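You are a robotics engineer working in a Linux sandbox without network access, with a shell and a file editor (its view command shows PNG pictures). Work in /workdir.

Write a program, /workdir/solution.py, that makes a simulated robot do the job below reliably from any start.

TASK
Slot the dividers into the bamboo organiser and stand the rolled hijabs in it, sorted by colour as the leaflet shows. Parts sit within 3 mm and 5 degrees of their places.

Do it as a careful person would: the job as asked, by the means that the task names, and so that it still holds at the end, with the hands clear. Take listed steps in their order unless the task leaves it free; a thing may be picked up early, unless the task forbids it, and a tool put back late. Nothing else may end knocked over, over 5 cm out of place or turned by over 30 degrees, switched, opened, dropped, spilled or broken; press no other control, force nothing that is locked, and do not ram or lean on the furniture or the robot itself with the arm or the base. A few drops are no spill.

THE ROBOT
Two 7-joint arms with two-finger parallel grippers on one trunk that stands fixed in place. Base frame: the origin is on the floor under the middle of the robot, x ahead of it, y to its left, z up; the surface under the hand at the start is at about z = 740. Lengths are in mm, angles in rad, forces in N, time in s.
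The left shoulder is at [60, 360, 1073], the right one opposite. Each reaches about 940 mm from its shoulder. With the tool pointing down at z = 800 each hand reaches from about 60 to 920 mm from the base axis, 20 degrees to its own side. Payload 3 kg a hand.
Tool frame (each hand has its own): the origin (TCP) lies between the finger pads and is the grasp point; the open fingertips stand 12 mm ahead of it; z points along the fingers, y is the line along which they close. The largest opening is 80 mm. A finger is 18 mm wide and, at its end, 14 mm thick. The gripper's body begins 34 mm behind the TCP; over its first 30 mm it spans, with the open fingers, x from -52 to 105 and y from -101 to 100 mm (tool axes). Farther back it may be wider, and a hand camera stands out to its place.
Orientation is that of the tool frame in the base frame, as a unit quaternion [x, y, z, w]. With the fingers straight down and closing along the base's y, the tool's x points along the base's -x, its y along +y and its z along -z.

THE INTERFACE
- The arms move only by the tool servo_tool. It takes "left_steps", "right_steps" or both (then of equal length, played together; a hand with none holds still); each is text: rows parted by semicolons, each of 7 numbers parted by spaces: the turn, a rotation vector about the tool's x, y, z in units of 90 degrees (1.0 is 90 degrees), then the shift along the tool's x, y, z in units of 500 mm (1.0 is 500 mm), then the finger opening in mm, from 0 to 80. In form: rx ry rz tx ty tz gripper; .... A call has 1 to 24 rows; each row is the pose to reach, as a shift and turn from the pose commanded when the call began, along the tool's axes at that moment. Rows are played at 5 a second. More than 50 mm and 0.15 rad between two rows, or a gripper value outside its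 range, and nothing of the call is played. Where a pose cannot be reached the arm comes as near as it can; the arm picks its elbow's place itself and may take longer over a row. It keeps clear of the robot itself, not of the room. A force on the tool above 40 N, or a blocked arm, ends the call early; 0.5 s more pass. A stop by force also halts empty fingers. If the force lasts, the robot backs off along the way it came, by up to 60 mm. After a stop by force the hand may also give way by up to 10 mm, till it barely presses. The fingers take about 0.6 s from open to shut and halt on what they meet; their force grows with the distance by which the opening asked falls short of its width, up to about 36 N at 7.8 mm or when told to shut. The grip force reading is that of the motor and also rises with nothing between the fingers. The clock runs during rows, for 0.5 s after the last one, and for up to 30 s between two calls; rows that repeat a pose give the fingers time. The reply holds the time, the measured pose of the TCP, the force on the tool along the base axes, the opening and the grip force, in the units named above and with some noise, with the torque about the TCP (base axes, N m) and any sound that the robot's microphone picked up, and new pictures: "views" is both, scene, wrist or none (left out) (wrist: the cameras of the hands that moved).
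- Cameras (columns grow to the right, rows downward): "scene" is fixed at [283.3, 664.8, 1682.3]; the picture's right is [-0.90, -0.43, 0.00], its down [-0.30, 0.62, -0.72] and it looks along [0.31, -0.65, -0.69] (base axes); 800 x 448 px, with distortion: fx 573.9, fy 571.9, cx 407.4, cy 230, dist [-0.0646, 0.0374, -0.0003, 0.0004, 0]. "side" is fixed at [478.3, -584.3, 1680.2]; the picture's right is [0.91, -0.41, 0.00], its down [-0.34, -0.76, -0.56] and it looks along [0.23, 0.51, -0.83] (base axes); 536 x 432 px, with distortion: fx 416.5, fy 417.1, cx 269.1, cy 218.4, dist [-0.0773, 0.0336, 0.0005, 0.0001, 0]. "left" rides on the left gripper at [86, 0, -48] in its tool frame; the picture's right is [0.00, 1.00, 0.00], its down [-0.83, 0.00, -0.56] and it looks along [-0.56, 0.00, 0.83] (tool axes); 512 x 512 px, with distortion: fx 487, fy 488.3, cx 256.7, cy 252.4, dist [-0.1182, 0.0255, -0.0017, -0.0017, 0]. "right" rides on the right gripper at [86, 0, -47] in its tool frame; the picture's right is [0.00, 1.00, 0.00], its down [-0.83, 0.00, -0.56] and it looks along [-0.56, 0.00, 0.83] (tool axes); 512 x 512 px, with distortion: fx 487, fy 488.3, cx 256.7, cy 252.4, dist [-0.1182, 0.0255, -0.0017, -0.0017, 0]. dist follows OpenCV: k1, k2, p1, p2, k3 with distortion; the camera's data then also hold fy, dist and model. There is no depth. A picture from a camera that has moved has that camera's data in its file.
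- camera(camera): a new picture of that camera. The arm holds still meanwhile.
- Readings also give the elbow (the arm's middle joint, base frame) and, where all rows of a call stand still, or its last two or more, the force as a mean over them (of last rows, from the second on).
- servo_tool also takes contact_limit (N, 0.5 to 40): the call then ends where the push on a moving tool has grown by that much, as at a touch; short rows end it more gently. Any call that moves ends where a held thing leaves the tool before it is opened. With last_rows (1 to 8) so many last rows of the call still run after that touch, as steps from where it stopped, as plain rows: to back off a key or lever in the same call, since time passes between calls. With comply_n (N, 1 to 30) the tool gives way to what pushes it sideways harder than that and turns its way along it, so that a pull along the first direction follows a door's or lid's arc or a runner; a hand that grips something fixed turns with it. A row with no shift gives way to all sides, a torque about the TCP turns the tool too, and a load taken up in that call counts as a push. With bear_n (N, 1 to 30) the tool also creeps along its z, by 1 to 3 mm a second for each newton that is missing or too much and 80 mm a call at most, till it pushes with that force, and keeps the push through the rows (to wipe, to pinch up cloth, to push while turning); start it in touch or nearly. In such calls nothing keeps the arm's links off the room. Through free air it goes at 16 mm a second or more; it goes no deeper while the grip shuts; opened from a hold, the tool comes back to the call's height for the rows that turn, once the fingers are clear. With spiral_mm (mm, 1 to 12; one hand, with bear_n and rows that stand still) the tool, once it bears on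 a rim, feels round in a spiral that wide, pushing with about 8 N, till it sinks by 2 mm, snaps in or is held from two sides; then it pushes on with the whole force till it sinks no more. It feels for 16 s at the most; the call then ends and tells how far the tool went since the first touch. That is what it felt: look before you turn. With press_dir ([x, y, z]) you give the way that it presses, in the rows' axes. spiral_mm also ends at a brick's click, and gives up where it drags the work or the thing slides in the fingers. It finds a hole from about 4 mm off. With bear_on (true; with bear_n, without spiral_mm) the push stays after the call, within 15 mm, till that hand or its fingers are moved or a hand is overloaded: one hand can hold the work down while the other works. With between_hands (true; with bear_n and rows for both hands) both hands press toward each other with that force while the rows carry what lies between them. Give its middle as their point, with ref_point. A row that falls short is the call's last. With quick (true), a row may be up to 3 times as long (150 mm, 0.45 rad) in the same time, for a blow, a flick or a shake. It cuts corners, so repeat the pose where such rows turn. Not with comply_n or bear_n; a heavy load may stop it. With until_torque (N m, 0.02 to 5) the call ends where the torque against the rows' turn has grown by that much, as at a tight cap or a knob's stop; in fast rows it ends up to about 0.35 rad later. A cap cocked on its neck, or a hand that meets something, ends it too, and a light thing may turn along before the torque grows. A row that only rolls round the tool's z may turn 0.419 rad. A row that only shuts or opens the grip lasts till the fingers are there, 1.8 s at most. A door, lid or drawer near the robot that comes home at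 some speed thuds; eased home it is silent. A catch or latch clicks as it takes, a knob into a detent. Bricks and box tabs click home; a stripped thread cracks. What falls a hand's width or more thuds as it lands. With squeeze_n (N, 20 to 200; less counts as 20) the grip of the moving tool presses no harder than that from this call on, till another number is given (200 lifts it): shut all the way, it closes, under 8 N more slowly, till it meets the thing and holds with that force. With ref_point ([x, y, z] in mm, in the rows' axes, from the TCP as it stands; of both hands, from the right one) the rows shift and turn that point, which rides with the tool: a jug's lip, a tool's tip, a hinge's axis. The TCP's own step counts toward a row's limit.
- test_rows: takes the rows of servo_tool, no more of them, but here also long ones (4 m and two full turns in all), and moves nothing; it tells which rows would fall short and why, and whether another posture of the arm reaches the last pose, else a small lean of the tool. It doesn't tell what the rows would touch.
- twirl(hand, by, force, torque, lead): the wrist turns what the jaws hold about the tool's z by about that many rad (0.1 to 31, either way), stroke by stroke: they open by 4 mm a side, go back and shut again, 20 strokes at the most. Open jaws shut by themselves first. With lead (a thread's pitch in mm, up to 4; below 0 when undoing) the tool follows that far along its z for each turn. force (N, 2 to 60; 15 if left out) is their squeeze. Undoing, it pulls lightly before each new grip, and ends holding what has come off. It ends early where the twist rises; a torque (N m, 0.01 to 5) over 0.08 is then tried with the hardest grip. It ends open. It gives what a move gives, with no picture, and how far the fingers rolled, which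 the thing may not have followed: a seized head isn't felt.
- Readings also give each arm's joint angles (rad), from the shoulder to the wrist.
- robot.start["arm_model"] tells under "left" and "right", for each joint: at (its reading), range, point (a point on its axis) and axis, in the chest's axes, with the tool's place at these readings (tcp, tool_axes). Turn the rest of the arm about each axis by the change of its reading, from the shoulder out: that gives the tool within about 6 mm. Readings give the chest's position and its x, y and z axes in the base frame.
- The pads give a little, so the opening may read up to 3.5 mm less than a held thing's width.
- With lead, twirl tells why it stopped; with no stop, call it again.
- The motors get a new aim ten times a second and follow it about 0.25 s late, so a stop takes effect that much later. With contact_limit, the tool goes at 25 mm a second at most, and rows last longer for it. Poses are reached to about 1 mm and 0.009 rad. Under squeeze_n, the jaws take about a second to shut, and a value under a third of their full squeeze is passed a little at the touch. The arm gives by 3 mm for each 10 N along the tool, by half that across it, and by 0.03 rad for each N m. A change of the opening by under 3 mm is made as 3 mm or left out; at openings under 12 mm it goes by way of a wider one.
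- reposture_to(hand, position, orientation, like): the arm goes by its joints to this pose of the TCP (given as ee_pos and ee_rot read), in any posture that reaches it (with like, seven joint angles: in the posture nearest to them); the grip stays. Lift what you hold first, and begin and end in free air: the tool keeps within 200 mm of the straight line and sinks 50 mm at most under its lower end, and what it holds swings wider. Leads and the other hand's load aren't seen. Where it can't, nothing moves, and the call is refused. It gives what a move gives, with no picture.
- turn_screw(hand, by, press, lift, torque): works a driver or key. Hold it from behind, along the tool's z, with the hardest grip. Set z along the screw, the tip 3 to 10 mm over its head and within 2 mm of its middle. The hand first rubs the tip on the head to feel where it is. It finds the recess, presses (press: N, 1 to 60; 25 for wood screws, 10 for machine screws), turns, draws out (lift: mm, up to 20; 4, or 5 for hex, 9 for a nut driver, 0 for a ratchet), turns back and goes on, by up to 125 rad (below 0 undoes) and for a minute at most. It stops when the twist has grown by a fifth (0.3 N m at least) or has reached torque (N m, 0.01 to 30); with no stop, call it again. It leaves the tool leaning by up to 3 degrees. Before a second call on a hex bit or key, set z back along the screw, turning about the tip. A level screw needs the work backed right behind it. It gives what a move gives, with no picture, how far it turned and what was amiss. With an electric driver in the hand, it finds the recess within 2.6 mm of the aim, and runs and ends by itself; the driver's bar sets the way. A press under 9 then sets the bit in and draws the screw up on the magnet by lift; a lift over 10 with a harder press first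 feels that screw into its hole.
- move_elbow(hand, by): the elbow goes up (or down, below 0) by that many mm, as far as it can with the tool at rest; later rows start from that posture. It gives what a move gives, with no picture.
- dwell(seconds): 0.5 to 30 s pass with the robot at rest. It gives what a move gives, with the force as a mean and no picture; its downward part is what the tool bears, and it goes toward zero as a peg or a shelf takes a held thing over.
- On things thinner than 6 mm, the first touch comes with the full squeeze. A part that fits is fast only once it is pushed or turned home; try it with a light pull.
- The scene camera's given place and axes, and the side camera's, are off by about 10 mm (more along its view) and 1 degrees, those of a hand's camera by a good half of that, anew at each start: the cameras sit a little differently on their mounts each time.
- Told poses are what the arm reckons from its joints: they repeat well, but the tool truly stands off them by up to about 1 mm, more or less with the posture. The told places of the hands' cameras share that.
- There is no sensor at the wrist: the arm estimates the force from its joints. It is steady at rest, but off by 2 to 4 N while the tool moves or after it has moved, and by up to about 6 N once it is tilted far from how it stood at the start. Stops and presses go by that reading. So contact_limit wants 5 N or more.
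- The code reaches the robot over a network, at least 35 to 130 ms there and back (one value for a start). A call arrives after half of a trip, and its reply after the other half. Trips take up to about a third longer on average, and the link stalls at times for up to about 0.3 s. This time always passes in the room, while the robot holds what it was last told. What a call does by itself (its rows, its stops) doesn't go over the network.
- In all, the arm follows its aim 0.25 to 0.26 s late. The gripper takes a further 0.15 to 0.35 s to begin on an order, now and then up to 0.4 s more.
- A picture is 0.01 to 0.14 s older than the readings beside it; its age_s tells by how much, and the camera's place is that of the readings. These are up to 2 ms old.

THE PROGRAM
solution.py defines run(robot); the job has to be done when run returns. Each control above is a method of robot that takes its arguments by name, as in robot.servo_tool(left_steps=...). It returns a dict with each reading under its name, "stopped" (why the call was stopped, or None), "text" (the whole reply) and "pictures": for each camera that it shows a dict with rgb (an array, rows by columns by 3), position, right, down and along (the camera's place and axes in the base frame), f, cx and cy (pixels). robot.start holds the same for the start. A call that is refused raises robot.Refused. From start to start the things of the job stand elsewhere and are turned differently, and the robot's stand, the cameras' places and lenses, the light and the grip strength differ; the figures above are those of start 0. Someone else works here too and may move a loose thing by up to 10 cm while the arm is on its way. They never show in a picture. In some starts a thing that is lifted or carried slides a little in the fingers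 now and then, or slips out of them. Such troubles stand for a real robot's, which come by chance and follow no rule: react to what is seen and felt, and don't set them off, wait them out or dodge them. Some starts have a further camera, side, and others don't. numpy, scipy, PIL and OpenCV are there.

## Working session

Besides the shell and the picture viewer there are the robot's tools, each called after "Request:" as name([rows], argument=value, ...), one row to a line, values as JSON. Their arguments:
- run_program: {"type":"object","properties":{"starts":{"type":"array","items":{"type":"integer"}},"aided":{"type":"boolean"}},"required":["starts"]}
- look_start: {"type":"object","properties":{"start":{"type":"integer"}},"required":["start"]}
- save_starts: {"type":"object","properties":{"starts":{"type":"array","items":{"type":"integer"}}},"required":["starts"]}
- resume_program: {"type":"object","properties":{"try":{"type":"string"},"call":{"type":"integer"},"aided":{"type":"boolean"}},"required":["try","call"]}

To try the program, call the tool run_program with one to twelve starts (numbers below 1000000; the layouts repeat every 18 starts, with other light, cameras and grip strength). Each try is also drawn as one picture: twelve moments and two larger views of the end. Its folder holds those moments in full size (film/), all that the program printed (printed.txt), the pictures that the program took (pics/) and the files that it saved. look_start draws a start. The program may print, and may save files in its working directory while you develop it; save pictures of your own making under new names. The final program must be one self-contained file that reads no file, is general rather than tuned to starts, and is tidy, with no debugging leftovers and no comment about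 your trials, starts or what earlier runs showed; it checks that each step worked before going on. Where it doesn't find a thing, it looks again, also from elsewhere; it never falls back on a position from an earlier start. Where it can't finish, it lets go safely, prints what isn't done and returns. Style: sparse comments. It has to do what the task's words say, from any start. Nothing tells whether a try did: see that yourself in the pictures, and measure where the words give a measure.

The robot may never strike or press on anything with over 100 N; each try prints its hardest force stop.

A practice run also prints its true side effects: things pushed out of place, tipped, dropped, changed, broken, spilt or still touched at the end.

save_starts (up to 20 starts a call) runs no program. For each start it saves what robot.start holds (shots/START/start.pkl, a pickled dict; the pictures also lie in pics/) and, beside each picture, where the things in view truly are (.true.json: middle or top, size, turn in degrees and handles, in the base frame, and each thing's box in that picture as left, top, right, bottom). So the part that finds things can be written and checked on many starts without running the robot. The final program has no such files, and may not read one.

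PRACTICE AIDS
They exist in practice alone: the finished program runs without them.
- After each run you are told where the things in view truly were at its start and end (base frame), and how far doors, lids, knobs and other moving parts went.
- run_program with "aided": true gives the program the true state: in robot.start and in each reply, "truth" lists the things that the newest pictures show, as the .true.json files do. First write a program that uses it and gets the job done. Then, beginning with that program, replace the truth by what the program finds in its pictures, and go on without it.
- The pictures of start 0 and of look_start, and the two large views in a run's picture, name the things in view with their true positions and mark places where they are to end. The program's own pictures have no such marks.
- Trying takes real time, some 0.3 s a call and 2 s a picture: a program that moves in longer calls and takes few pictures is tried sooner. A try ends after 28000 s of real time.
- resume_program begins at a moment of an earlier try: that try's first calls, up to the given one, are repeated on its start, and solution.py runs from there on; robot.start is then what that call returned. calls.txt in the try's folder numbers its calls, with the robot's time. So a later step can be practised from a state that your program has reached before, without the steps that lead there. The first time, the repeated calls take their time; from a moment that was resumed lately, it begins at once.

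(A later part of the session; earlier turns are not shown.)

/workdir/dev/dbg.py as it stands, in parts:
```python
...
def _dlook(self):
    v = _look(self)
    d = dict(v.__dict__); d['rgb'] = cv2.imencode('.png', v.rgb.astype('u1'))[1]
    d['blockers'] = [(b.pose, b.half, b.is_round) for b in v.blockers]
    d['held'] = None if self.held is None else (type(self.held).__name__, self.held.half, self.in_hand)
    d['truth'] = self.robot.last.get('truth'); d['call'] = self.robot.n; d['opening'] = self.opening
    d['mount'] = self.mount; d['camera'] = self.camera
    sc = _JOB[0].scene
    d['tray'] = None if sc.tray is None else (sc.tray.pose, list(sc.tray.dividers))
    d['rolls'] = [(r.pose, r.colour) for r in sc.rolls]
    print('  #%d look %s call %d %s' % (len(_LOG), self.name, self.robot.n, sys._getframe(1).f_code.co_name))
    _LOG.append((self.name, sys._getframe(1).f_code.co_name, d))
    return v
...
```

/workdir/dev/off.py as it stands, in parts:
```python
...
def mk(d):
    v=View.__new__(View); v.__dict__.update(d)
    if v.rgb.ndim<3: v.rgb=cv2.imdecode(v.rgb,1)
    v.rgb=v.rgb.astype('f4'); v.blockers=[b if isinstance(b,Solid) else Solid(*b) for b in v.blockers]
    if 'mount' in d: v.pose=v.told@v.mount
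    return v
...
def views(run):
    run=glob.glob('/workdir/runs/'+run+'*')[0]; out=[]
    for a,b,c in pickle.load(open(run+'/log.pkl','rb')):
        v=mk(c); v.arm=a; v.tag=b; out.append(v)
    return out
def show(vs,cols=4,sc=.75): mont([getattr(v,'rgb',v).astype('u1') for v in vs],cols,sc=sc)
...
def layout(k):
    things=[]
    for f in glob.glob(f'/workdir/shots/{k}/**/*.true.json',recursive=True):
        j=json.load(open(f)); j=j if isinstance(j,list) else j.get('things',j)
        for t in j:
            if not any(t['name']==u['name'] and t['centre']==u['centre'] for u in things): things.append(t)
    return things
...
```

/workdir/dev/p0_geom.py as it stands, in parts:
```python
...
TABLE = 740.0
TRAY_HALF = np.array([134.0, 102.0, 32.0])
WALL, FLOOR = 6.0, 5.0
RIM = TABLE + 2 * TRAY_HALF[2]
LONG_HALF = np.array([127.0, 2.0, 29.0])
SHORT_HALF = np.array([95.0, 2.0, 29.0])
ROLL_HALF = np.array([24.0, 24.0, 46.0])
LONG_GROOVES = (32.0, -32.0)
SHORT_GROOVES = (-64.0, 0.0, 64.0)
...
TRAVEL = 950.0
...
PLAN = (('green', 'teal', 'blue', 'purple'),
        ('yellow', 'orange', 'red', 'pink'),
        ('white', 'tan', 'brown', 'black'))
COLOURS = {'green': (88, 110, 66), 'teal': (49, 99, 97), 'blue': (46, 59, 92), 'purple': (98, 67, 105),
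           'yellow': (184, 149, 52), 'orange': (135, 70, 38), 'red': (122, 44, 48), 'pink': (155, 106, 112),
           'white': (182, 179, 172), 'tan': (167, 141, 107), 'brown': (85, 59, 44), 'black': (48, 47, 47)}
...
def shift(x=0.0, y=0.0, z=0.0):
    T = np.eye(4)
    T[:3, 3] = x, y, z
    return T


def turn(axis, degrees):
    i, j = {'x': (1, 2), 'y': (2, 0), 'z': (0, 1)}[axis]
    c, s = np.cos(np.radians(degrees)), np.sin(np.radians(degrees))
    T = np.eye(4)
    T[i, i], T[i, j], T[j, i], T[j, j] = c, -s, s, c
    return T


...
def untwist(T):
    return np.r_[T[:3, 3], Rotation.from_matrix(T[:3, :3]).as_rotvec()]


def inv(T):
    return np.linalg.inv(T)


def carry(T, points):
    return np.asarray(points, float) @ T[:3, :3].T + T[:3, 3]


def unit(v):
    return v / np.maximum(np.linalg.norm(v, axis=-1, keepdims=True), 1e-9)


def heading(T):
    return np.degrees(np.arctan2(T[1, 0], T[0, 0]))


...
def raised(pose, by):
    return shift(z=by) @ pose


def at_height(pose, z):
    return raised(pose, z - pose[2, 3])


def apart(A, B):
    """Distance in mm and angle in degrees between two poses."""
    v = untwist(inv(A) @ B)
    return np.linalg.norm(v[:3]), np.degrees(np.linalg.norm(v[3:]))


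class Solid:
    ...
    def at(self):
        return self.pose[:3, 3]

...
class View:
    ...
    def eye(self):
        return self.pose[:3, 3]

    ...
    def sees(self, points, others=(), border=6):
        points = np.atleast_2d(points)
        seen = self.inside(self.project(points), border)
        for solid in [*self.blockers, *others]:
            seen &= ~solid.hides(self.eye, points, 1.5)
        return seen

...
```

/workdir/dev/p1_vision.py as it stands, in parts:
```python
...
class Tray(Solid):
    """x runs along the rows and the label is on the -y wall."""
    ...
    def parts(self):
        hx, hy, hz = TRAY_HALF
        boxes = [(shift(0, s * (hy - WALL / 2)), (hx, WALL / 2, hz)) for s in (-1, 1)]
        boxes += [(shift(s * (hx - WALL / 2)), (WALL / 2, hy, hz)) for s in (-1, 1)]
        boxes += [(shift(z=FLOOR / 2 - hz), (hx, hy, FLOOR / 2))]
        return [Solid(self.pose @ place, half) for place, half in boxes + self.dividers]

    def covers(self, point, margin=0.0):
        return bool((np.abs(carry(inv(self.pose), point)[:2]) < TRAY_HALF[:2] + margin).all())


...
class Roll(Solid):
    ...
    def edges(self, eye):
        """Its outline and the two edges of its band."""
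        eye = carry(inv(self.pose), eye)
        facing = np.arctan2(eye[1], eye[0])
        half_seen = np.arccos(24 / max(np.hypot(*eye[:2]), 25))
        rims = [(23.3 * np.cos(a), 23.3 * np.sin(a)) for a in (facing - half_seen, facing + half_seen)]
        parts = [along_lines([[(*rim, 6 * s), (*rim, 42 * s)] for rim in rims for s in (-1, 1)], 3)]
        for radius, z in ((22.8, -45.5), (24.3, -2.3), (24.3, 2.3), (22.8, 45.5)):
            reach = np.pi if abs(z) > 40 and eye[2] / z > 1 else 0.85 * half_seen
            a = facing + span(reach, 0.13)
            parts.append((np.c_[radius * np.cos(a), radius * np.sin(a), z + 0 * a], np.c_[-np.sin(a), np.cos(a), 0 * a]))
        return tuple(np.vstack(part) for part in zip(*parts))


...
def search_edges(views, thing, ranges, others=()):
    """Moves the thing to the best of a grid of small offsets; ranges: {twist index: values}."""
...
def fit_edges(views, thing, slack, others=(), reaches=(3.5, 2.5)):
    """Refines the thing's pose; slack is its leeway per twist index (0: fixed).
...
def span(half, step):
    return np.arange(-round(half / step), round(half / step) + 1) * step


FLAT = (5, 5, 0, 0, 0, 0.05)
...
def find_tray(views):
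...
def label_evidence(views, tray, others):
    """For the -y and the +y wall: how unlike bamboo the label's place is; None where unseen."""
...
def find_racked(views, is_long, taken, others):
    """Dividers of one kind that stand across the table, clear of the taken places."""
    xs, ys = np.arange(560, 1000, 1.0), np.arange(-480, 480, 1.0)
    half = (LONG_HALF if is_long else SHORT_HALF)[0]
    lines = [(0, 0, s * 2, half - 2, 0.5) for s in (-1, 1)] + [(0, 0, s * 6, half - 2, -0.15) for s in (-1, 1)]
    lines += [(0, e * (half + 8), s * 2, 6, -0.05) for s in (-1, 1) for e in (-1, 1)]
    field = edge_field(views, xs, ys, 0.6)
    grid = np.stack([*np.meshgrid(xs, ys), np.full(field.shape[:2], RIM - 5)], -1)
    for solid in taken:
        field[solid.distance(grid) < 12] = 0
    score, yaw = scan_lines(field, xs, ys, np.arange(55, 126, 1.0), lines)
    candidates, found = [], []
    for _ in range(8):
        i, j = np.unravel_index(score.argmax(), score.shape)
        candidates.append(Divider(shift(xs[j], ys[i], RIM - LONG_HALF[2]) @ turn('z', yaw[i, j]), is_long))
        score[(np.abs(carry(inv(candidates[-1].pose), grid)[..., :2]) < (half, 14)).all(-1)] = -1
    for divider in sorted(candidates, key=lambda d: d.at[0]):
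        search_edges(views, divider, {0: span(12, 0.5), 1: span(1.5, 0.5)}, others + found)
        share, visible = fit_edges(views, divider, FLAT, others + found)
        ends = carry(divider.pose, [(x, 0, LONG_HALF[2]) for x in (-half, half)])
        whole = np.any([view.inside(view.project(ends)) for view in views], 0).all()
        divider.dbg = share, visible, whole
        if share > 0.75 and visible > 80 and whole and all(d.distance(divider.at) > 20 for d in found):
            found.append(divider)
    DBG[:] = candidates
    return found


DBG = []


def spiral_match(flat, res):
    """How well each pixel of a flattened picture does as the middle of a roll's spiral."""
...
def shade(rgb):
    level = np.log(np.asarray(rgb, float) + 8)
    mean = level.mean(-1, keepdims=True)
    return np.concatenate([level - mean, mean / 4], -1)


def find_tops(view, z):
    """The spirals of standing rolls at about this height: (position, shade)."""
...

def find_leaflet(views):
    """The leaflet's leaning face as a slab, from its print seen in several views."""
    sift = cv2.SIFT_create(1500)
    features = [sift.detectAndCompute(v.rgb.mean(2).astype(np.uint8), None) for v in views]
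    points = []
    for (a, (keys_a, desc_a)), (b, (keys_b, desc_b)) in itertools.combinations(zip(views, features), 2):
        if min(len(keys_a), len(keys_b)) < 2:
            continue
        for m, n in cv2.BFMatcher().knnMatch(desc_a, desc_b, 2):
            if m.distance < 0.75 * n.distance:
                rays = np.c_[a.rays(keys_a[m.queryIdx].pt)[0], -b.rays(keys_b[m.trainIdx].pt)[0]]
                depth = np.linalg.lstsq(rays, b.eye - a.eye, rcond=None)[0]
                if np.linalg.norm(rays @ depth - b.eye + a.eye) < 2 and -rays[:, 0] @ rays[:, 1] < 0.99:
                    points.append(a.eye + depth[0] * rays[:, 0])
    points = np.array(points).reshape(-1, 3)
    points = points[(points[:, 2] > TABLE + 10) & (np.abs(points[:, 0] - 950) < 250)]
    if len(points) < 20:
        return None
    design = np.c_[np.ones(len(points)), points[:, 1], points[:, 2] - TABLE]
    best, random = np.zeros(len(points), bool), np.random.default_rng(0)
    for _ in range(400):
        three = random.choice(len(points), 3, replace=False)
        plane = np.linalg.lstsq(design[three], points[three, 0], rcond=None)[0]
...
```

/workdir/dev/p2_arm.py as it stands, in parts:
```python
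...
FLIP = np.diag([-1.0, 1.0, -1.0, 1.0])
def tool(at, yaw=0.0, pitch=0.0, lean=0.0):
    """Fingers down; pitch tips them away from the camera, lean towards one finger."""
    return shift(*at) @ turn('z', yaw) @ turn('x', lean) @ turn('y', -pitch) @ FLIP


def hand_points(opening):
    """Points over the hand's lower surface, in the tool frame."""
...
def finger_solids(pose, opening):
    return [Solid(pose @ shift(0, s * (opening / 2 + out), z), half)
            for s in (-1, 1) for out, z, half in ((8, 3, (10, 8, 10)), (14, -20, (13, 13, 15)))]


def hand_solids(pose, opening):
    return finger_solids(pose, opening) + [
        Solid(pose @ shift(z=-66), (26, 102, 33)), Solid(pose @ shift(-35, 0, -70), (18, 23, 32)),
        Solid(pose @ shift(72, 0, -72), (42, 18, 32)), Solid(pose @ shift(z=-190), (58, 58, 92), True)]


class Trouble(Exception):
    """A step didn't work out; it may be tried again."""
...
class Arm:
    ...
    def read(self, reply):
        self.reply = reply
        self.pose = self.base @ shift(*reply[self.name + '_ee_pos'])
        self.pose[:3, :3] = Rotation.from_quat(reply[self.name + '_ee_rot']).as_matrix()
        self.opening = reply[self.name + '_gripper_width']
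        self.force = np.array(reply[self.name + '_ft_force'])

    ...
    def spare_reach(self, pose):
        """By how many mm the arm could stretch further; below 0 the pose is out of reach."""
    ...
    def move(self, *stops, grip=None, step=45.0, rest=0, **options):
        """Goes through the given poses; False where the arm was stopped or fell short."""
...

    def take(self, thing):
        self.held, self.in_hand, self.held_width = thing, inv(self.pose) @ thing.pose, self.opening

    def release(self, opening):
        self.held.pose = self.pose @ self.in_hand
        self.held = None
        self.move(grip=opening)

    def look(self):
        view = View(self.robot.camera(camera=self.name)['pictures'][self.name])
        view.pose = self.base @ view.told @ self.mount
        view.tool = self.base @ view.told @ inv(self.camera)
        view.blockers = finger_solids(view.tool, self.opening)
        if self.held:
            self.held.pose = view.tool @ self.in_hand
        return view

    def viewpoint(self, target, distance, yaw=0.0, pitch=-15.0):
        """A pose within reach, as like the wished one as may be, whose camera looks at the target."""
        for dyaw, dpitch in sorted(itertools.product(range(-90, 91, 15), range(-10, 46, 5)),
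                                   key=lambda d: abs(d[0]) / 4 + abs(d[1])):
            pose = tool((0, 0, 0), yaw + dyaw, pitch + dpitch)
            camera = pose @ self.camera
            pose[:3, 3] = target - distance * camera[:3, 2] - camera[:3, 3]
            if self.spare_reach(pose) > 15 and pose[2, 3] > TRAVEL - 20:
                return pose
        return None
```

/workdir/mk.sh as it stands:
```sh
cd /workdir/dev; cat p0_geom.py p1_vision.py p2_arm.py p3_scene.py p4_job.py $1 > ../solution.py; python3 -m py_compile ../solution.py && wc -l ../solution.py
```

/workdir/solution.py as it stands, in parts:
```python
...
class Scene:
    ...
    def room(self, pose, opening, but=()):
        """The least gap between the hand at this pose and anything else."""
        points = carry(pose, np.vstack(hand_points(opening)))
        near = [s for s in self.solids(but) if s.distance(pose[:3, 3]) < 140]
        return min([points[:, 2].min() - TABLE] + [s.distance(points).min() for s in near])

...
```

View /workdir/start0/pics/000_scene.png

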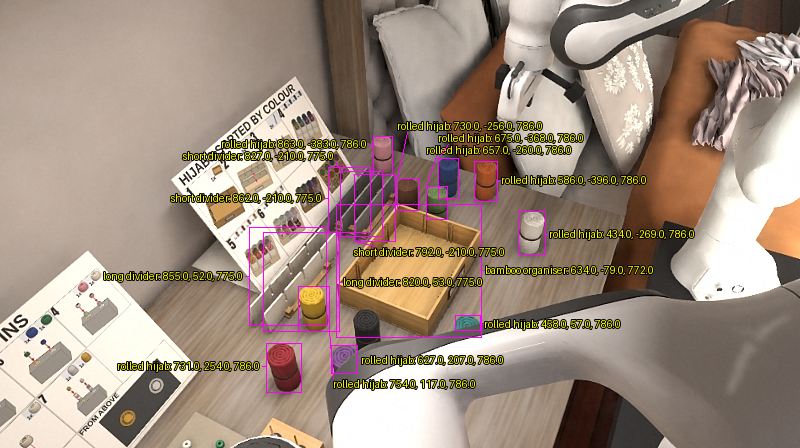

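```bash
cd /workdir; cat > dev/v.py <<'E'
exec(open('dev/off.py').read())
V=views(sys.argv[1]); idx=[int(a) for a in sys.argv[4:]]
show([V[i] for i in idx],int(sys.argv[2]),float(sys.argv[3]))
E
python3 dev/v.py 009_start1/ 4 .75 0 5 6 13 14 16 18 19; sed -n 18,75p runs/009_start1/dbg.txt; for k in 0 1 4 7 9 12; do python3 - <<E
exec(open('dev/off.py').read())
print($k,[(t['name'][:5],t['centre'][:2],t['yaw']) for t in layout($k) if 'roll' not in t['name']])
E
done
```

```text
  #15 look right call 34 view
   survey 0.0 0.46969342 ['teal', 'black', 'yellow', 'green', 'white', 'purple', 'red', 'tan', 'brown', 'pink', 'blue', 'orange']
  #16 look left call 37 view
   found [(np.float32(0.6), np.float64(0.97), array([773.,  88., 775.])), (np.float32(0.54), np.float64(0.93), array([807.,  86., 775.])), (np.float32(0.34), np.float64(0.68), array([768., -42., 775.]))]
plan 3.8 left 16.0 0 [772.6  87.7 775. ]
  #17 look left call 39 view
   tray 0.95 348 [1.8 0.7 0.2]
  #18 look left call 41 view
   face (np.float64(0.8918918918918919), 148)
  #19 look left call 43 slot
   hover (np.float64(0.79), 100) [-0.   1.2 -0.1]
   grip 3.4
  #20 look left call 48 slot
  #21 look left call 51 view
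  #22 look left call 53 view
  #23 look left call 55 view
Not done: dropped at [772.8 103.6 823.3]
0 [('bambo', [634.0, -79.0], -91.0), ('long ', [820.0, 53.0], -92.0), ('long ', [855.0, 52.0], -92.0), ('short', [792.0, -210.0], -90.0), ('short', [827.0, -210.0], -90.0), ('short', [862.0, -210.0], -90.0)]
1 [('bambo', [595.0, -25.0], -92.0), ('long ', [773.0, 88.0], -92.0), ('long ', [808.0, 87.0], -92.0), ('short', [742.0, -160.0], -90.0), ('short', [777.0, -160.0], -90.0), ('short', [812.0, -160.0], -90.0)]
4 [('bambo', [580.0, 33.0], -90.0), ('long ', [768.0, 140.0], -96.0), ('long ', [803.0, 136.0], -96.0), ('short', [745.0, -128.0], -92.0), ('short', [780.0, -130.0], -92.0), ('short', [815.0, -131.0], -92.0)]
7 [('bambo', [553.0, -100.0], 6.0), ('long ', [762.0, 73.0], -87.0), ('long ', [797.0, 75.0], -87.0), ('short', [737.0, -262.0], -86.0), ('short', [772.0, -259.0], -86.0), ('short', [807.0, -256.0], -86.0)]
9 [('bambo', [649.0, 34.0], -90.0), ('long ', [821.0, 136.0], -89.0), ('long ', [856.0, 136.0], -89.0), ('short', [792.0, -110.0], -90.0), ('short', [827.0, -110.0], -90.0), ('short', [862.0, -110.0], -90.0)]
12 [('bambo', [581.0, -16.0], -88.0), ('long ', [746.0, 176.0], -94.0), ('long ', [781.0, 173.0], -94.0), ('short', [742.0, -160.0], -90.0), ('short', [777.0, -160.0], -90.0), ('short', [812.0, -160.0], -90.0)]Traceback (most recent call last):
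  File "/workdir/dev/v.py", line 2, in <module>
    V=views(sys.argv[1]); idx=[int(a) for a in sys.argv[4:]]
  File "<string>", line 14, in views
NotADirectoryError: [Errno 20] Not a directory: '/workdir/runs/009_start1/dbg.txt/log.pkl'
```

View /workdir/pics/a.png

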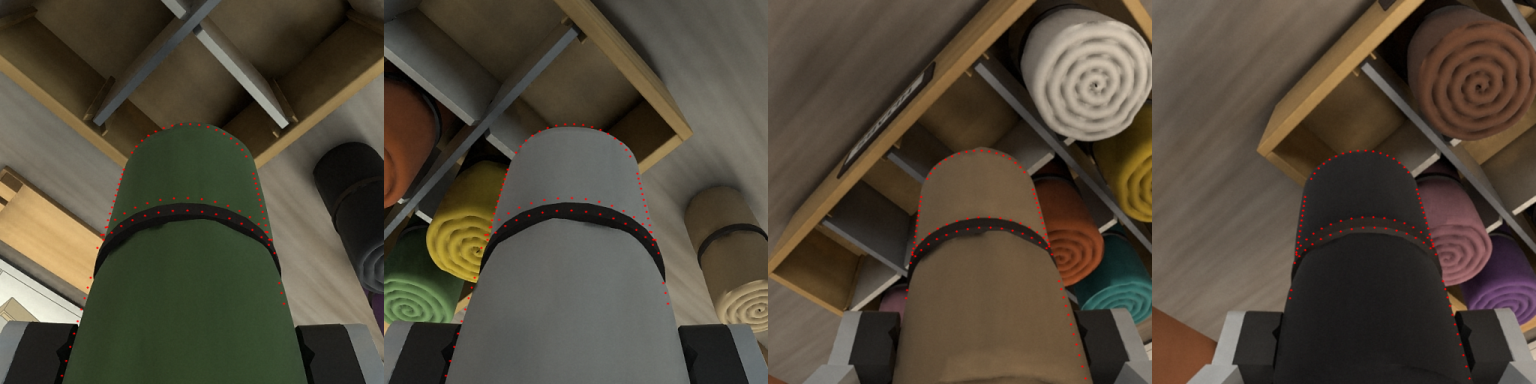

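```bash
cd /workdir; sed -i "s#run=glob.glob('/workdir/runs/'+run+'\*')\[0\]#run='/workdir/runs/'+run#" dev/off.py; python3 dev/v.py 009_start1 4 .75 0 5 6 13 14 16 18 19
```

```text
(no output)
```

View /workdir/pics/a.png

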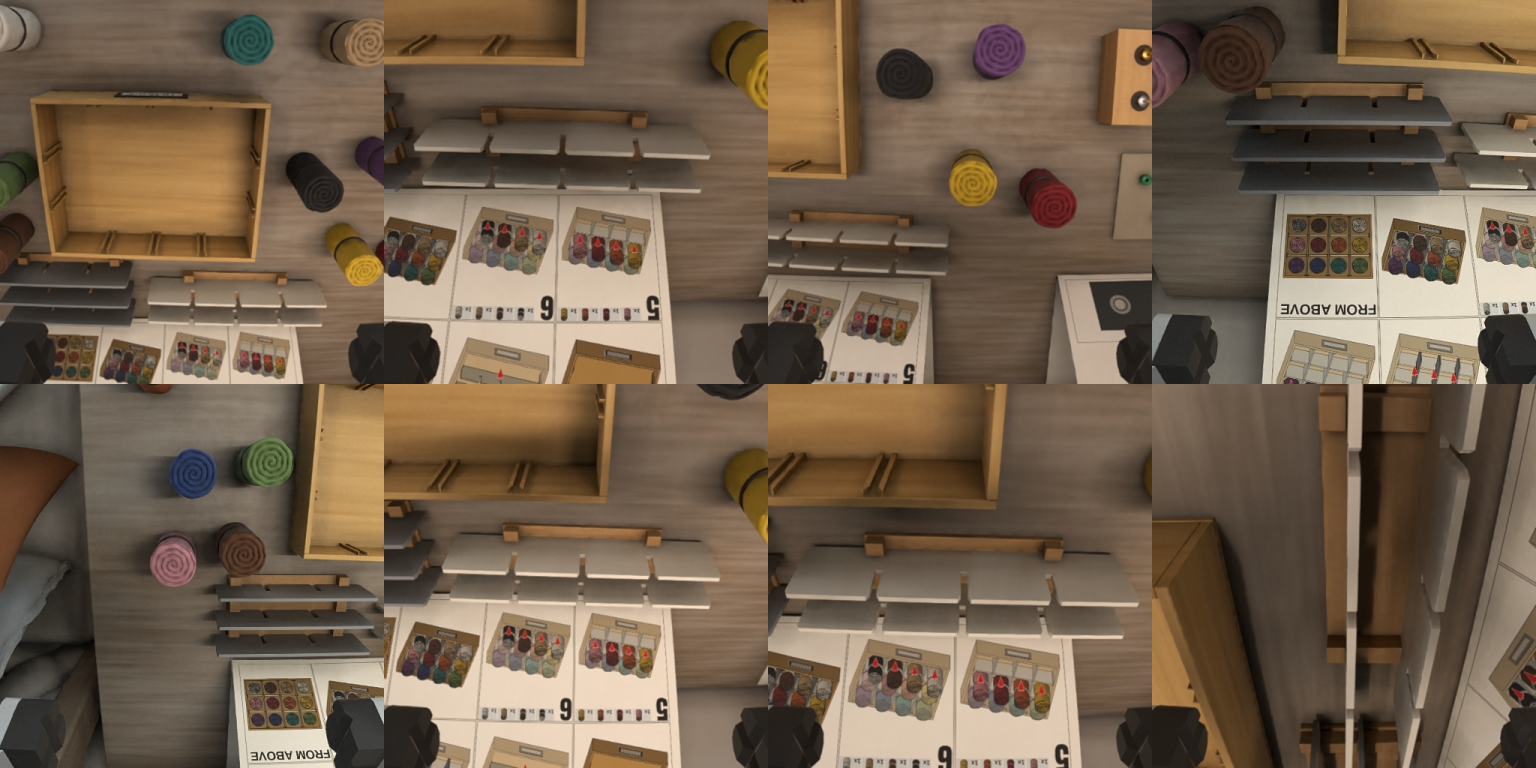

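```bash
cd /workdir/dev; cp p3_scene.py v1_job.py.txt
python3 - <<'E'
s=open('p1_vision.py').read()
s=s.replace("        divider.dbg = share, visible, whole\n","").replace("    DBG[:] = candidates\n","").replace("DBG = []\n\n\n","")
s=s.replace("(24.3, -2.3), (24.3, 2.3)","(24.3, 0.0), (24.3, 4.8)")
a=s.index("def find_leaflet"); b=s.index("    points = np.array(points).reshape(-1, 3)")
s=s[:a]+'''def find_leaflet(pairs):
    """The leaflet's leaning face as a slab, from its print seen in pairs of views."""
    sift, points = cv2.SIFT_create(1500), []
    for a, b in pairs:
        (keys_a, desc_a), (keys_b, desc_b) = (sift.detectAndCompute(v.rgb.mean(2).astype(np.uint8), None)
                                              for v in (a, b))
        if min(len(keys_a), len(keys_b)) < 2:
            continue
        for m, n in cv2.BFMatcher().knnMatch(desc_a, desc_b, 2):
            if m.distance < 0.75 * n.distance:
                rays = np.c_[a.rays(keys_a[m.queryIdx].pt)[0], -b.rays(keys_b[m.trainIdx].pt)[0]]
                depth = np.linalg.lstsq(rays, b.eye - a.eye, rcond=None)[0]
                if np.linalg.norm(rays @ depth - b.eye + a.eye) < 2 and -rays[:, 0] @ rays[:, 1] < 0.99:
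                    points.append(a.eye + depth[0] * rays[:, 0])
'''+s[b:]
open('p1_vision.py','w').write(s)
s=open('p2_arm.py').read()
s=s.replace("""        view.blockers = finger_solids(view.tool, self.opening)
""","""        view.blockers = finger_solids(view.tool, self.opening)
        self.aim = self.pose = view.tool
""")
s=s.replace("""    def take(self, thing):""","""    def rebase(self, offset, views):
        \"\"\"Shifts this arm's reckoning, and its views, to agree with the other arm's.\"\"\"
        change = shift(*offset)
        self.base, self.aim, self.pose = (change @ pose for pose in (self.base, self.aim, self.pose))
        for view in views:
            view.pose = change @ view.pose

    def take(self, thing):""")
open('p2_arm.py','w').write(s)
E
cat > p3_scene.py <<'E'


# ---------------------------------------------------------------- what is known of the table

def shows_tops(view, tops):
    """Whether a roll's spiral at each of these points could be made out."""
    sight = view.eye - tops
    whole = [view.sees(tops + corner) for corner in itertools.product((-21, 21), (-21, 21), (0,))]
    return np.all(whole, 0) & (np.linalg.norm(sight, axis=1) < 450) & (unit(sight)[:, 2] > 0.7)


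class Scene:
    def __init__(self):
        self.tray = self.leaflet = None
        self.rolls, self.spare = [], []
        self.last_seen = {}
        self.pictures = 0

    def roll(self, colour):
        return next((roll for roll in self.rolls if roll.colour == colour), None)

    def loose(self, but=()):
        return [thing for thing in self.rolls + self.spare if thing not in but]

    def solids(self, but=()):
        return self.tray.parts() + self.loose(but) + ([self.leaflet] if self.leaflet else [])

    def room(self, pose, opening, but=()):
        """The least gap between the hand at this pose and anything else."""
        points = carry(pose, np.vstack(hand_points(opening)))
        near = [s for s in self.solids(but) if s.distance(pose[:3, 3]) < 140]
        return min([points[:, 2].min() - TABLE] + [s.distance(points).min() for s in near])

    def free_spots(self, near):
        """Places on the table where a roll can stand, the handiest first."""
        far_side = min([self.tray.at[0] + 60] + [divider.at[0] - 90 for divider in self.spare])
        spots = np.array([(x, y, TABLE + ROLL_HALF[2]) for x in np.arange(330, far_side, 10)
                          for y in range(-380, 281, 10)])
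        gaps = np.min([solid.distance(spots) for solid in self.solids()], 0)
        spots = spots[gaps > min(62, gaps.max() - 1)]
        return sorted(spots, key=lambda p: np.linalg.norm(p - near) / 4 + np.linalg.norm(p - self.tray.at))

    def forget(self, thing):
        self.rolls, self.spare = ([t for t in things if t is not thing] for things in (self.rolls, self.spare))

    def note_rolls(self, view):
        self.pictures += 1
        for top, colour in find_tops(view, RIM + 31):
            z = TABLE + 2 * ROLL_HALF[2] + FLOOR * self.tray.covers(top)
            top = view.eye + (top - view.eye) * (view.eye[2] - z) / (view.eye[2] - top[2])
            roll = next((r for r in self.rolls if np.linalg.norm(r.top - top) < 22
                         and np.linalg.norm(np.median(r.shades, 0) - colour) < 0.25), None)
            if roll is None:
                roll = Roll(np.eye(4))
                self.rolls.append(roll)
            roll.pose, roll.seen_in = shift(*top) @ shift(z=-ROLL_HALF[2]), self.pictures
            roll.shades.append(colour)
        self.rolls = [roll for roll in self.rolls
                      if roll.seen_in == self.pictures or not shows_tops(view, roll.top[None])[0]]
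        self.name_rolls()

    def name_rolls(self):
        if self.rolls:
            shades = np.array([np.median(roll.shades, 0) for roll in self.rolls])
            cost = ((shades[:, None] - shade(list(COLOURS.values()))) ** 2).sum(2)
            cost += np.array([[0.03 * np.tanh((self.pictures - roll.seen_in) / 5)] for roll in self.rolls])
            names = dict(zip(*linear_sum_assignment(cost)))
            for i, roll in enumerate(self.rolls):
                roll.colour = list(COLOURS)[names[i]] if i in names else None
                self.last_seen[roll.colour] = roll.at

    def sight_tray(self, view, guess=None, slack=FLAT):
        """Where the picture shows the tray; None if it isn't near the guess."""
        tray = Tray(self.tray.pose if guess is None else guess, self.tray.dividers)
        search_edges([view], tray, {0: span(6, 1), 1: span(6, 1), 5: span(0.02, 0.01)}, self.loose())
        share, visible = fit_edges([view], tray, slack, self.loose())
        return tray.pose if share > 0.6 and visible > 50 else None

    def track_tray(self, view, guess=None):
        pose = self.sight_tray(view, guess)
        if pose is not None:
            for roll in self.rolls:
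                if self.tray.covers(roll.at) and roll.at[2] < RIM:
                    roll.pose = pose @ inv(self.tray.pose) @ roll.pose
            self.tray.pose = pose
        return pose is not None

    def anchor(self, view):
        """Corrects the view so that it shows the tray just where it is held to be."""
        pose = self.sight_tray(view, slack=(3, 3, 2, 0.004, 0.004, 0.02))
        if pose is not None:
            view.pose = self.tray.pose @ inv(pose) @ view.pose
        return pose is not None
E
cat > p4_job.py <<'E'


# ---------------------------------------------------------------- the job

GROOVES = ([(True, shift(0, y, FLOOR + LONG_HALF[2] - TRAY_HALF[2])) for y in LONG_GROOVES]
           + [(False, shift(x, 0, FLOOR + SHORT_HALF[2] - TRAY_HALF[2]) @ turn('z', 90)) for x in SHORT_GROOVES])
CELLS = {colour: shift(x, y, FLOOR + ROLL_HALF[2] - TRAY_HALF[2])
         for row, y in zip(PLAN, (64.3, 0, -64.3)) for colour, x in zip(row, (-96.3, -32, 32, 96.3))}
ATTEMPTS = 7


def leaned(divider, hold, lean):
    """The hand astride the standing divider, and once the grip has tipped it on its foot."""
    foot = shift(z=-divider.half[2])
    grasp = divider.pose @ foot @ turn('x', lean) @ inv(foot) @ hold
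    straddle = grasp.copy()
    straddle[:3, 3] = (divider.pose @ hold)[:3, 3]
    return straddle, grasp


def require(condition, trouble):
    if not condition:
        raise Trouble(trouble)


class Job:
    def __init__(self, robot):
        self.arms = [Arm(robot, 'left'), Arm(robot, 'right')]
        self.scene = Scene()
        self.awkward = []

    # moving about

    def other(self, arm):
        return self.arms[arm is self.arms[0]]

    def nearer(self, point):
        return self.arms[int(point[1] < 0)]

    def holder(self):
        return next((arm for arm in self.arms if arm.held), None)

    def reach(self, arm, *stops, **options):
        """A move that has to arrive; a pose where one didn't is shunned from then on."""
        if not arm.move(*stops, **options):
            self.awkward.append((arm, stops[-1]))
            raise Trouble('the %s hand was held up' % arm.name)

    def travel(self, arm, pose, grip=None, height=TRAVEL):
        stops = [pose]
        if np.linalg.norm(pose[:2, 3] - arm.aim[:2, 3]) > 15 or apart(arm.aim, pose)[1] > 12:
            stops = [at_height(p, height) for p in (arm.aim, pose) if p[2, 3] < height - 5] + stops
        self.reach(arm, *stops, grip=grip, rest=1)

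    def park(self, arm):
        place = tool((380, arm.side * 430, 1080))
        if apart(arm.aim, place)[0] > 10:
            self.travel(arm, place)

    def view(self, arm, target, distance, yaw=0.0, pitch=-15.0):
        pose = arm.viewpoint(np.array(target, float), distance, yaw, pitch)
        if pose is not None:
            self.park(self.other(arm))
            self.travel(arm, pose, None if arm.held else 80)
        return arm.look()

    def cost(self, arm, pose, opening, but=()):
        """How awkward it is for the arm to come down to this pose; inf where it can't."""
        reach = min(arm.spare_reach(pose), arm.spare_reach(at_height(pose, TRAVEL)))
        if reach < 4:
            return np.inf
        room = self.scene.room(pose, opening, but)
        failures = sum(a is arm and np.linalg.norm(p[:2, 3] - pose[:2, 3]) < 12 and apart(p, pose)[1] < 5
                       for a, p in self.awkward)
        return np.inf if room < 3 else 20 / reach + 15 / room + abs(arm.roll(pose) + 20) / 150 + 3 * failures

    # finding things

    def calibrate(self, arm):
        s = arm.side
        for x, y in ((600, 30 * s), (600, -120 * s), (500, 120 * s), (700, 0), (600, 30 * s)):
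            first = self.view(arm, (x, y, RIM), 440, 0, -12)
            tray, score = find_tray([first])
            if score < 0.25:
                continue
            views = [self.view(arm, (*tray.at[:2], RIM), 340, s * yaw, pitch)
                     for yaw, pitch in ((55, -15), (0, 8), (-60, -20), (-125, -5))]
            mount, share = calibrate(views, [first], tray)
            if share > 0.8:
                arm.mount = mount
                return tray, [first] + views
        raise Trouble("the organiser wasn't found")

    def survey(self):
        scene = self.scene = Scene()
        views, pairs = [], []
        for arm in self.arms:
            tray, seen = self.calibrate(arm)
            if scene.tray and np.linalg.norm(scene.tray.at - tray.at) < 8:
                arm.rebase(scene.tray.at - tray.at, seen)
            else:
                scene.tray = tray
            x, y = tray.at[:2]
            pairs.append([self.view(arm, (x + 215, y + arm.side * out, RIM), 330, 0, 0) for out in (30, 150)])
            seen += pairs[-1] + [self.view(arm, (x + ahead, y + arm.side * 255, RIM + 28), 370, 0, -22)
                                 for ahead in (110, -130)]
            for view in seen:
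                scene.note_rolls(view)
            views += seen
        front, back = (e or 0.0 for e in label_evidence(views, scene.tray, scene.rolls))
        require(abs(front - back) > 0.15, "the organiser's label wasn't made out")
        if back > front:
            scene.tray.pose = scene.tray.pose @ turn('z', 180)
        scene.leaflet = find_leaflet(pairs)
        require(scene.leaflet, "the leaflet wasn't found")
        scene.spare = find_racked(pairs[0] + pairs[1], True, [scene.tray], scene.solids())
        self.sweep(lambda: len(scene.rolls) >= len(CELLS), scene.tray.at, views)

    def sweep(self, done, near, seen=(), within=1000):
        """Looks over the table from one place outwards, until done() holds; gives the new views."""
        spots = np.array([(x, y, RIM + 28) for x in range(260, 901, 40) for y in range(-500, 461, 40)], float)
        spots = spots[(self.scene.leaflet.distance(spots) > 60) & (np.linalg.norm(spots - near, axis=1) < within)]
        spots = spots[np.argsort(np.linalg.norm(spots - near, axis=1))]
        for view in seen:
            spots = spots[~shows_tops(view, spots)]
        views = []
        while len(spots) and not done():
            target = spots[np.linalg.norm(spots - spots[0], axis=1) < 130].mean(0)
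            views.append(self.view(self.nearer(target), target, 370, 0, -25))
            self.scene.note_rolls(views[-1])
            spots = spots[1:][~shows_tops(views[-1], spots[1:])]
        return views

    def overlook_tray(self, arm):
        """A view of the tray from above, wherever it has got to."""
        scene = self.scene
        for yaw in (0, 40, -40):
            view = self.view(arm, (*scene.tray.at[:2], RIM), 330, yaw, -25)
            if scene.track_tray(view):
                return view
            wide = self.view(arm, (*scene.tray.at[:2], RIM), 480, yaw, -25)
            guess = find_tray([wide])[0].pose
            if guess[:3, 0] @ scene.tray.pose[:3, 0] < 0:
                guess = guess @ turn('z', 180)
            scene.track_tray(wide, guess)
        raise Trouble("the organiser wasn't found")

    def find_divider(self, is_long):
        """The nearest divider of this kind in its rack, freshly measured."""
        scene = self.scene
        x, y = scene.tray.at[:2]
        known = sorted((d.at for d in scene.spare if d.is_long == is_long), key=lambda at: at[0])
        side = 1 if is_long else -1
        targets = known[:1] + [(x + 200, y + side * out, RIM - 29) for out in (140, 0, 280, -140, -280)]
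        for target in targets:
            for _ in range(3):
                view = self.view(self.nearer(target), target, 300, 0, 0)
                rest = [d for d in scene.spare if d.is_long != is_long]
                found = find_racked([view], is_long, [scene.tray] + rest, scene.tray.parts() + scene.rolls)
                if not found:
                    break
                scene.spare = rest + found
                scene.note_rolls(view)
                if np.linalg.norm(found[0].at - target) < 45:
                    return found[0]
                target = found[0].at
        raise Trouble("it wasn't found")

    def find_roll(self, colour):
        scene = self.scene
        if scene.roll(colour) is None:
            self.sweep(lambda: scene.roll(colour), scene.last_seen.get(colour, scene.tray.at))
        require(scene.roll(colour), "it wasn't found")
        return scene.roll(colour)

    # dividers

    def plan_divider(self, divider, groove, but=()):
        """The best (cost, arm, hold, lean) for taking this divider to its groove."""
        offsets = (0, 16, -16, 32, -32, 48, -48, 80, -80) if divider.is_long else (0, 16, -16, 48, -48, 62, -62)
        best = (np.inf, None, None, None)
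        for arm, yaw, pitch, offset in itertools.product(self.arms, (0, 180), (0, 8, -8), offsets):
            hold = tool((offset, 0, 28), yaw, pitch)
            base = abs(offset) / 25 + abs(pitch) / 5 + (divider.is_long and offset == 0)
            if base > best[0]:
                continue
            base += self.plan_seat(arm, divider, hold, groove, but)[0]
            for lean in (0, 3, -3, 6, -6, 9, -9, 12, -12):
                total = base + abs(lean) / 2.5
                if total < best[0]:
                    total += max(self.cost(arm, pose, 18, [divider, *but]) for pose in leaned(divider, hold, lean))
                if total < best[0]:
                    best = (total, arm, hold, lean)
        return best

    def plan_seat(self, arm, divider, hold, groove, but=()):
        """The cost of the better way round to put a held divider in, and that place in the tray."""
        places = [groove @ turn('z', flip) for flip in (0, 180)]
        costs = [self.cost(arm, self.scene.tray.pose @ place @ hold, 18, [divider, *but]) for place in places]
        return min(costs), places[int(np.argmin(costs))]

    def post_spotter(self, arm, groove):
        """Sets this arm where its camera faces a divider that hangs over the groove."""
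        seat = self.scene.tray.pose @ groove
        poses = []
        for turned, distance in itertools.product((0, 20, -20, 40, -40, 180, 160, 200, 140, 220), (400, 360)):
            pose = arm.aimed(seat[:3, 3] + (0, 0, 50), distance, heading(seat) + 90 + turned, 16)
            if arm.spare_reach(pose) > 15 and pose[0, 3] < seat[0, 3] + 40:
                poses.append(pose)
        require(poses, "the groove can't be watched")
        self.travel(arm, max(poses, key=lambda p: arm.side * p[1, 3]), 80)

    def fetch_divider(self, is_long, groove):
        scene = self.scene
        divider = self.find_divider(is_long)
        _, arm, hold, lean = self.plan_divider(divider, groove)
        if arm is None:
            near = [roll for roll in scene.rolls if divider.distance(roll.top) < 140]
            require(near, "the hand can't get at it")
            roll = min(near, key=lambda r: (self.plan_divider(divider, groove, [r])[0], divider.distance(r.top)))
            self.move_roll(roll.colour, inv(scene.tray.pose) @ shift(*scene.free_spots(roll.at)[0]))
            raise Trouble('a roll stood in the way')
        self.overlook_tray(arm)
        self.travel(arm, raised(leaned(divider, hold, lean)[0], 70), 80)
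        view = arm.look()
        search_edges([view], divider, {1: span(6, 0.5), 5: span(0.02, 0.005)}, scene.rolls)
        share, _ = fit_edges([view], divider, (0, 5, 0, 0, 0, 0.05), scene.rolls)
        require(share > 0.45, 'it has been moved')
        straddle, grasp = leaned(divider, hold, lean)
        arm.move(grip=18)
        self.reach(arm, raised(straddle, 22))
        self.reach(arm, straddle, step=3, contact_limit=8)
        arm.move(grasp, grip=0, step=2, rest=5)
        require(1.5 < arm.opening < 6, 'the grip missed it')
        divider.pose = arm.pose @ inv(hold)
        arm.take(divider)
        self.reach(arm, divider.pose @ shift(z=20) @ hold, step=10)
        return arm

    def spot(self, arm):
        """The other arm's view of this hand's work, in this hand's reckoning."""
        require(self.scene.track_tray(arm.look()), 'the organiser has been moved')
        view = self.other(arm).look()
        view.blockers += hand_solids(arm.pose, arm.opening)
        require(self.scene.anchor(view), 'the organiser has been moved')
        return view

    def measure_hold(self, arm):
        scene, divider = self.scene, arm.held
        view = self.spot(arm)
        others = scene.solids([divider])
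        search_edges([view], divider, {0: span(8, 1), 2: span(12, 1), 4: span(0.12, 0.01)}, others)
        share, _ = fit_edges([view], divider, (5, 0.3, 5, 0.003, 0.06, 0.003), others)
        require(share > 0.5, "it isn't seen in the hand")
        arm.in_hand = inv(arm.pose) @ divider.pose

    def slot(self, is_long, groove):
        scene = self.scene
        arm = self.holder()
        if arm:
            self.overlook_tray(self.other(arm))
        arm = arm or self.fetch_divider(is_long, groove)
        divider = arm.held
        place = self.plan_seat(arm, divider, inv(arm.in_hand), groove)[1]

        def hand(above):
            return raised(scene.tray.pose @ place, above) @ inv(arm.in_hand)

        height = max(912, arm.aim[2, 3])
        halfway = shift(*(hand(0) - arm.aim)[:2, 3] / 2) @ at_height(arm.aim, height)
        self.reach(arm, at_height(arm.aim, height), halfway, at_height(hand(0), 912), hand(88))
        self.post_spotter(self.other(arm), groove)
        for _ in range(3):
            self.measure_hold(arm)
            off = apart(divider.pose, raised(scene.tray.pose @ place, 88))
            if off[0] < 1.5 and off[1] < 1:
                break
            self.reach(arm, hand(88), rest=1)
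        self.reach(arm, hand(66), step=10)
        entered = arm.move(hand(48), step=2, contact_limit=8)
        if entered:
            arm.move(hand(0.5), step=4, contact_limit=10)
        require(arm.pose[2, 3] < hand(16)[2, 3], "it didn't go into its grooves")
        arm.release(18)
        scene.forget(divider)
        scene.tray.dividers.append((place, divider.half))
        self.reach(arm, raised(arm.aim, 110), rest=1)
        view = self.spot(arm)
        divider.pose = scene.tray.pose @ place
        others = scene.tray.parts()[:-1] + scene.rolls
        search_edges([view], divider, {2: span(16, 0.5), 4: span(0.06, 0.01)}, others)
        share, _ = fit_edges([view], divider, (0, 0.5, 5, 0, 0.05, 0), others)
        print('   seated', share, untwist(inv(scene.tray.pose @ place) @ divider.pose) * [1, 1, 1, 57, 57, 57])

    # rolls

    def plan_roll(self, roll, place):
        """The best (cost, arm, grasp) for taking a standing roll to this place."""
        best = (np.inf, None, None)
        for arm, pitch in itertools.product(self.arms, (0, 6, 12, 18)):
            hold = tool((0, 0, ROLL_HALF[2] - 17), 0, pitch)
            base = pitch / 4 - arm.side * roll.at[1] / 300
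            if base > best[0]:
                continue
            cost, yaw = min((self.cost(arm, roll.pose @ turn('z', yaw) @ hold, 66, [roll]), yaw)
                            for yaw in range(0, 360, 15))
            total = base + cost + self.plan_stand(arm, roll, hold, place)[0]
            if total < best[0]:
                best = (total, arm, turn('z', yaw) @ hold)
        return best

    def plan_stand(self, arm, roll, hold, place):
        """The cost of the best turn for standing a held roll down, with the fingers on a diagonal, and that turn."""
        diagonal = 45 - heading(hold @ FLIP)
        return min((self.cost(arm, place @ turn('z', diagonal + yaw) @ hold, 60, [roll]), diagonal + yaw)
                   for yaw in range(0, 360, 90))

    def fetch_roll(self, colour, place):
        scene = self.scene
        roll = self.find_roll(colour)
        _, arm, hold = self.plan_roll(roll, scene.tray.pose @ place)
        require(arm, "the hand can't get at it")
        self.park(self.other(arm))
        self.travel(arm, raised(roll.pose @ hold, 75), 66)
        expected = roll.at
        scene.note_rolls(arm.look())
        if roll.seen_in < scene.pictures:
            scene.forget(roll)
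        require(scene.roll(colour) is roll and np.linalg.norm(roll.at - expected) < 8, 'it has been moved')
        self.reach(arm, raised(roll.pose @ hold, 36))
        self.reach(arm, roll.pose @ hold, step=5, contact_limit=8)
        arm.move(grip=0)
        if not 43 < arm.opening < 51:
            scene.forget(roll)
            raise Trouble('the grip missed it')
        arm.take(roll)
        arm.in_hand[1, 3] = 0
        roll.as_gripped = inv(arm.in_hand) @ self.sight_held_roll(arm, arm.look())
        return arm

    def sight_held_roll(self, arm, view):
        """How the roll seems to sit in the hand."""
        roll = Roll(arm.held.pose)
        roll.pose[:3, :3] = (arm.held.pose @ turn('z', -heading(inv(arm.held.pose) @ view.tool @ FLIP)))[:3, :3]
        search_edges([view], roll, {0: span(4, 0.5), 2: span(12, 1), 4: span(0.12, 0.015)})
        share, _ = fit_edges([view], roll, (2, 0.5, 2, 0.005, 0.05, 0), reaches=(8, 5))
        print('   held', round(share, 2), untwist(inv(view.tool) @ roll.pose @ inv(inv(view.tool) @ Roll(arm.held.pose).pose))[:3], np.degrees(roll.pose[:2, 2]))
        return inv(view.tool) @ roll.pose

    def move_roll(self, colour, place):
        """Stands the roll on a place given in the tray's frame."""
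        scene = self.scene
        arm = self.holder()
        if arm:
            self.overlook_tray(self.other(arm))
            self.park(self.other(arm))
        arm = arm or self.fetch_roll(colour, place)
        roll = arm.held
        place = place @ turn('z', self.plan_stand(arm, roll, inv(arm.in_hand), scene.tray.pose @ place)[1])

        def hand(above):
            return raised(scene.tray.pose @ place, above) @ inv(arm.in_hand)

        self.travel(arm, at_height(hand(0), 932), height=932)
        self.reach(arm, hand(88), rest=1)
        view = arm.look()
        require(scene.track_tray(view) or not scene.tray.covers(roll.at), 'the organiser has been moved')
        self.sight_held_roll(arm, view)
        self.reach(arm, hand(68), step=10)
        arm.move(hand(0.5), step=4, contact_limit=10)
        require(arm.pose[2, 3] < hand(20)[2, 3], "it didn't go in")
        arm.release(60)
        roll.pose = shift(*(scene.tray.pose @ place)[:3, 3])
        self.reach(arm, raised(arm.aim, 60))
        return arm

    def misplacement(self, colour):
        roll = self.scene.roll(colour)
        if roll is None or roll.seen_in < self.scene.pictures:
            return np.inf
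        return np.linalg.norm(roll.at - (self.scene.tray.pose @ CELLS[colour])[:3, 3])

    def stand(self, colour):
        arm = self.move_roll(colour, CELLS[colour])
        self.scene.note_rolls(self.overlook_tray(arm))
        print('   placed', colour, self.misplacement(colour))
        require(self.misplacement(colour) < 2, "it doesn't stand in the middle of its cell")

    # the whole

    def withdraw(self):
        for arm in self.arms:
            if arm.aim[2, 3] < TRAVEL - 25:
                if not arm.held and 1 < arm.opening < 70:
                    arm.move(grip=arm.opening + 10)
                arm.move(at_height(arm.aim, TRAVEL), step=20)

    def insist(self, what, step, *arguments):
        for attempt in range(ATTEMPTS):
            try:
                if attempt:
                    self.withdraw()
                return step(*arguments)
            except Trouble as trouble:
                reason = trouble
                print('  NOTE', what, trouble)
                if isinstance(trouble, Dropped):
                    self.scene.forget(trouble.thing)
        raise Trouble('%s (%s)' % (what, reason))

    def do(self):
        self.insist('looking over the table', self.survey)
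        for is_long, groove in GROOVES:
            self.insist('slotting a %s divider' % ('long' if is_long else 'short'), self.slot, is_long, groove)
        for colour in CELLS:
            self.insist('standing the %s hijab' % colour, self.stand, colour)
        for arm in self.arms:
            self.park(arm)


def run(robot):
    try:
        Job(robot).do()
    except Trouble as trouble:
        print('Not done:', trouble)
E
python3 - <<'E'
s=open('p2_arm.py').read()
a=s.index("    def viewpoint")
s=s[:a]+'''    def aimed(self, target, distance, yaw, pitch):
        pose = tool((0, 0, 0), yaw, pitch)
        camera = pose @ self.camera
        pose[:3, 3] = target - distance * camera[:3, 2] - camera[:3, 3]
        return pose

    def viewpoint(self, target, distance, yaw=0.0, pitch=-15.0):
        """A pose within reach, as like the wished one as may be, whose camera looks at the target."""
        for dyaw, dpitch in sorted(itertools.product(range(-90, 91, 15), range(-10, 46, 5)),
                                   key=lambda d: abs(d[0]) / 4 + abs(d[1])):
            pose = self.aimed(target, distance, yaw + dyaw, pitch + dpitch)
            if self.spare_reach(pose) > 15 and pose[2, 3] > TRAVEL - 20:
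                return pose
        return None
'''
open('p2_arm.py','w').write(s)
E
sed -i "s/d\['mount'\] = self.mount; /d['mount'] = self.mount; d['base'] = self.base; /" dbg.py
sed -i "s/if 'mount' in d: v.pose=v.told@v.mount/if 'mount' in d: v.pose=d.get('base',np.eye(4))@v.told@v.mount/" off.py
cd ..; sh mk.sh dbg.py
```

```text
1341 ../solution.py
```

```bash
cd /workdir/dev; python3 - <<'E'
s=open('p4_job.py').read()
s=s.replace("""70), 80)
        view = arm.look()
""","""70), 80)
        self.post_spotter(self.other(arm), groove)
        view = arm.look()
""")
s=s.replace("""        if arm:
            self.overlook_tray(self.other(arm))
        arm = arm or self.fetch_divider""","""        if arm:
            self.overlook_tray(self.other(arm))
            self.post_spotter(self.other(arm), groove)
        arm = arm or self.fetch_divider""")
s=s.replace("""hand(88))
        self.post_spotter(self.other(arm), groove)
""","""hand(88), rest=1)
""")
s=s.replace("""            if off[0] < 1.5""","""            print('   off', untwist(inv(raised(scene.tray.pose @ place, 88)) @ divider.pose) * [1, 1, 1, 57, 57, 57])
            if off[0] < 1.5""")
s=s.replace("""        require(share > 0.5, "it isn't seen""","""        print('   hold', round(share, 2), _)
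        require(share > 0.5, "it isn't seen""")
s=s.replace("""        require(share > 0.45, 'it has""","""        print('   hover', arm.name, round(share, 2), _, hold[0, 3], lean)
        require(share > 0.45, 'it has""")
open('p4_job.py','w').write(s)
E
cd ..; sh mk.sh dbg.py
```

```text
1345 ../solution.py
```

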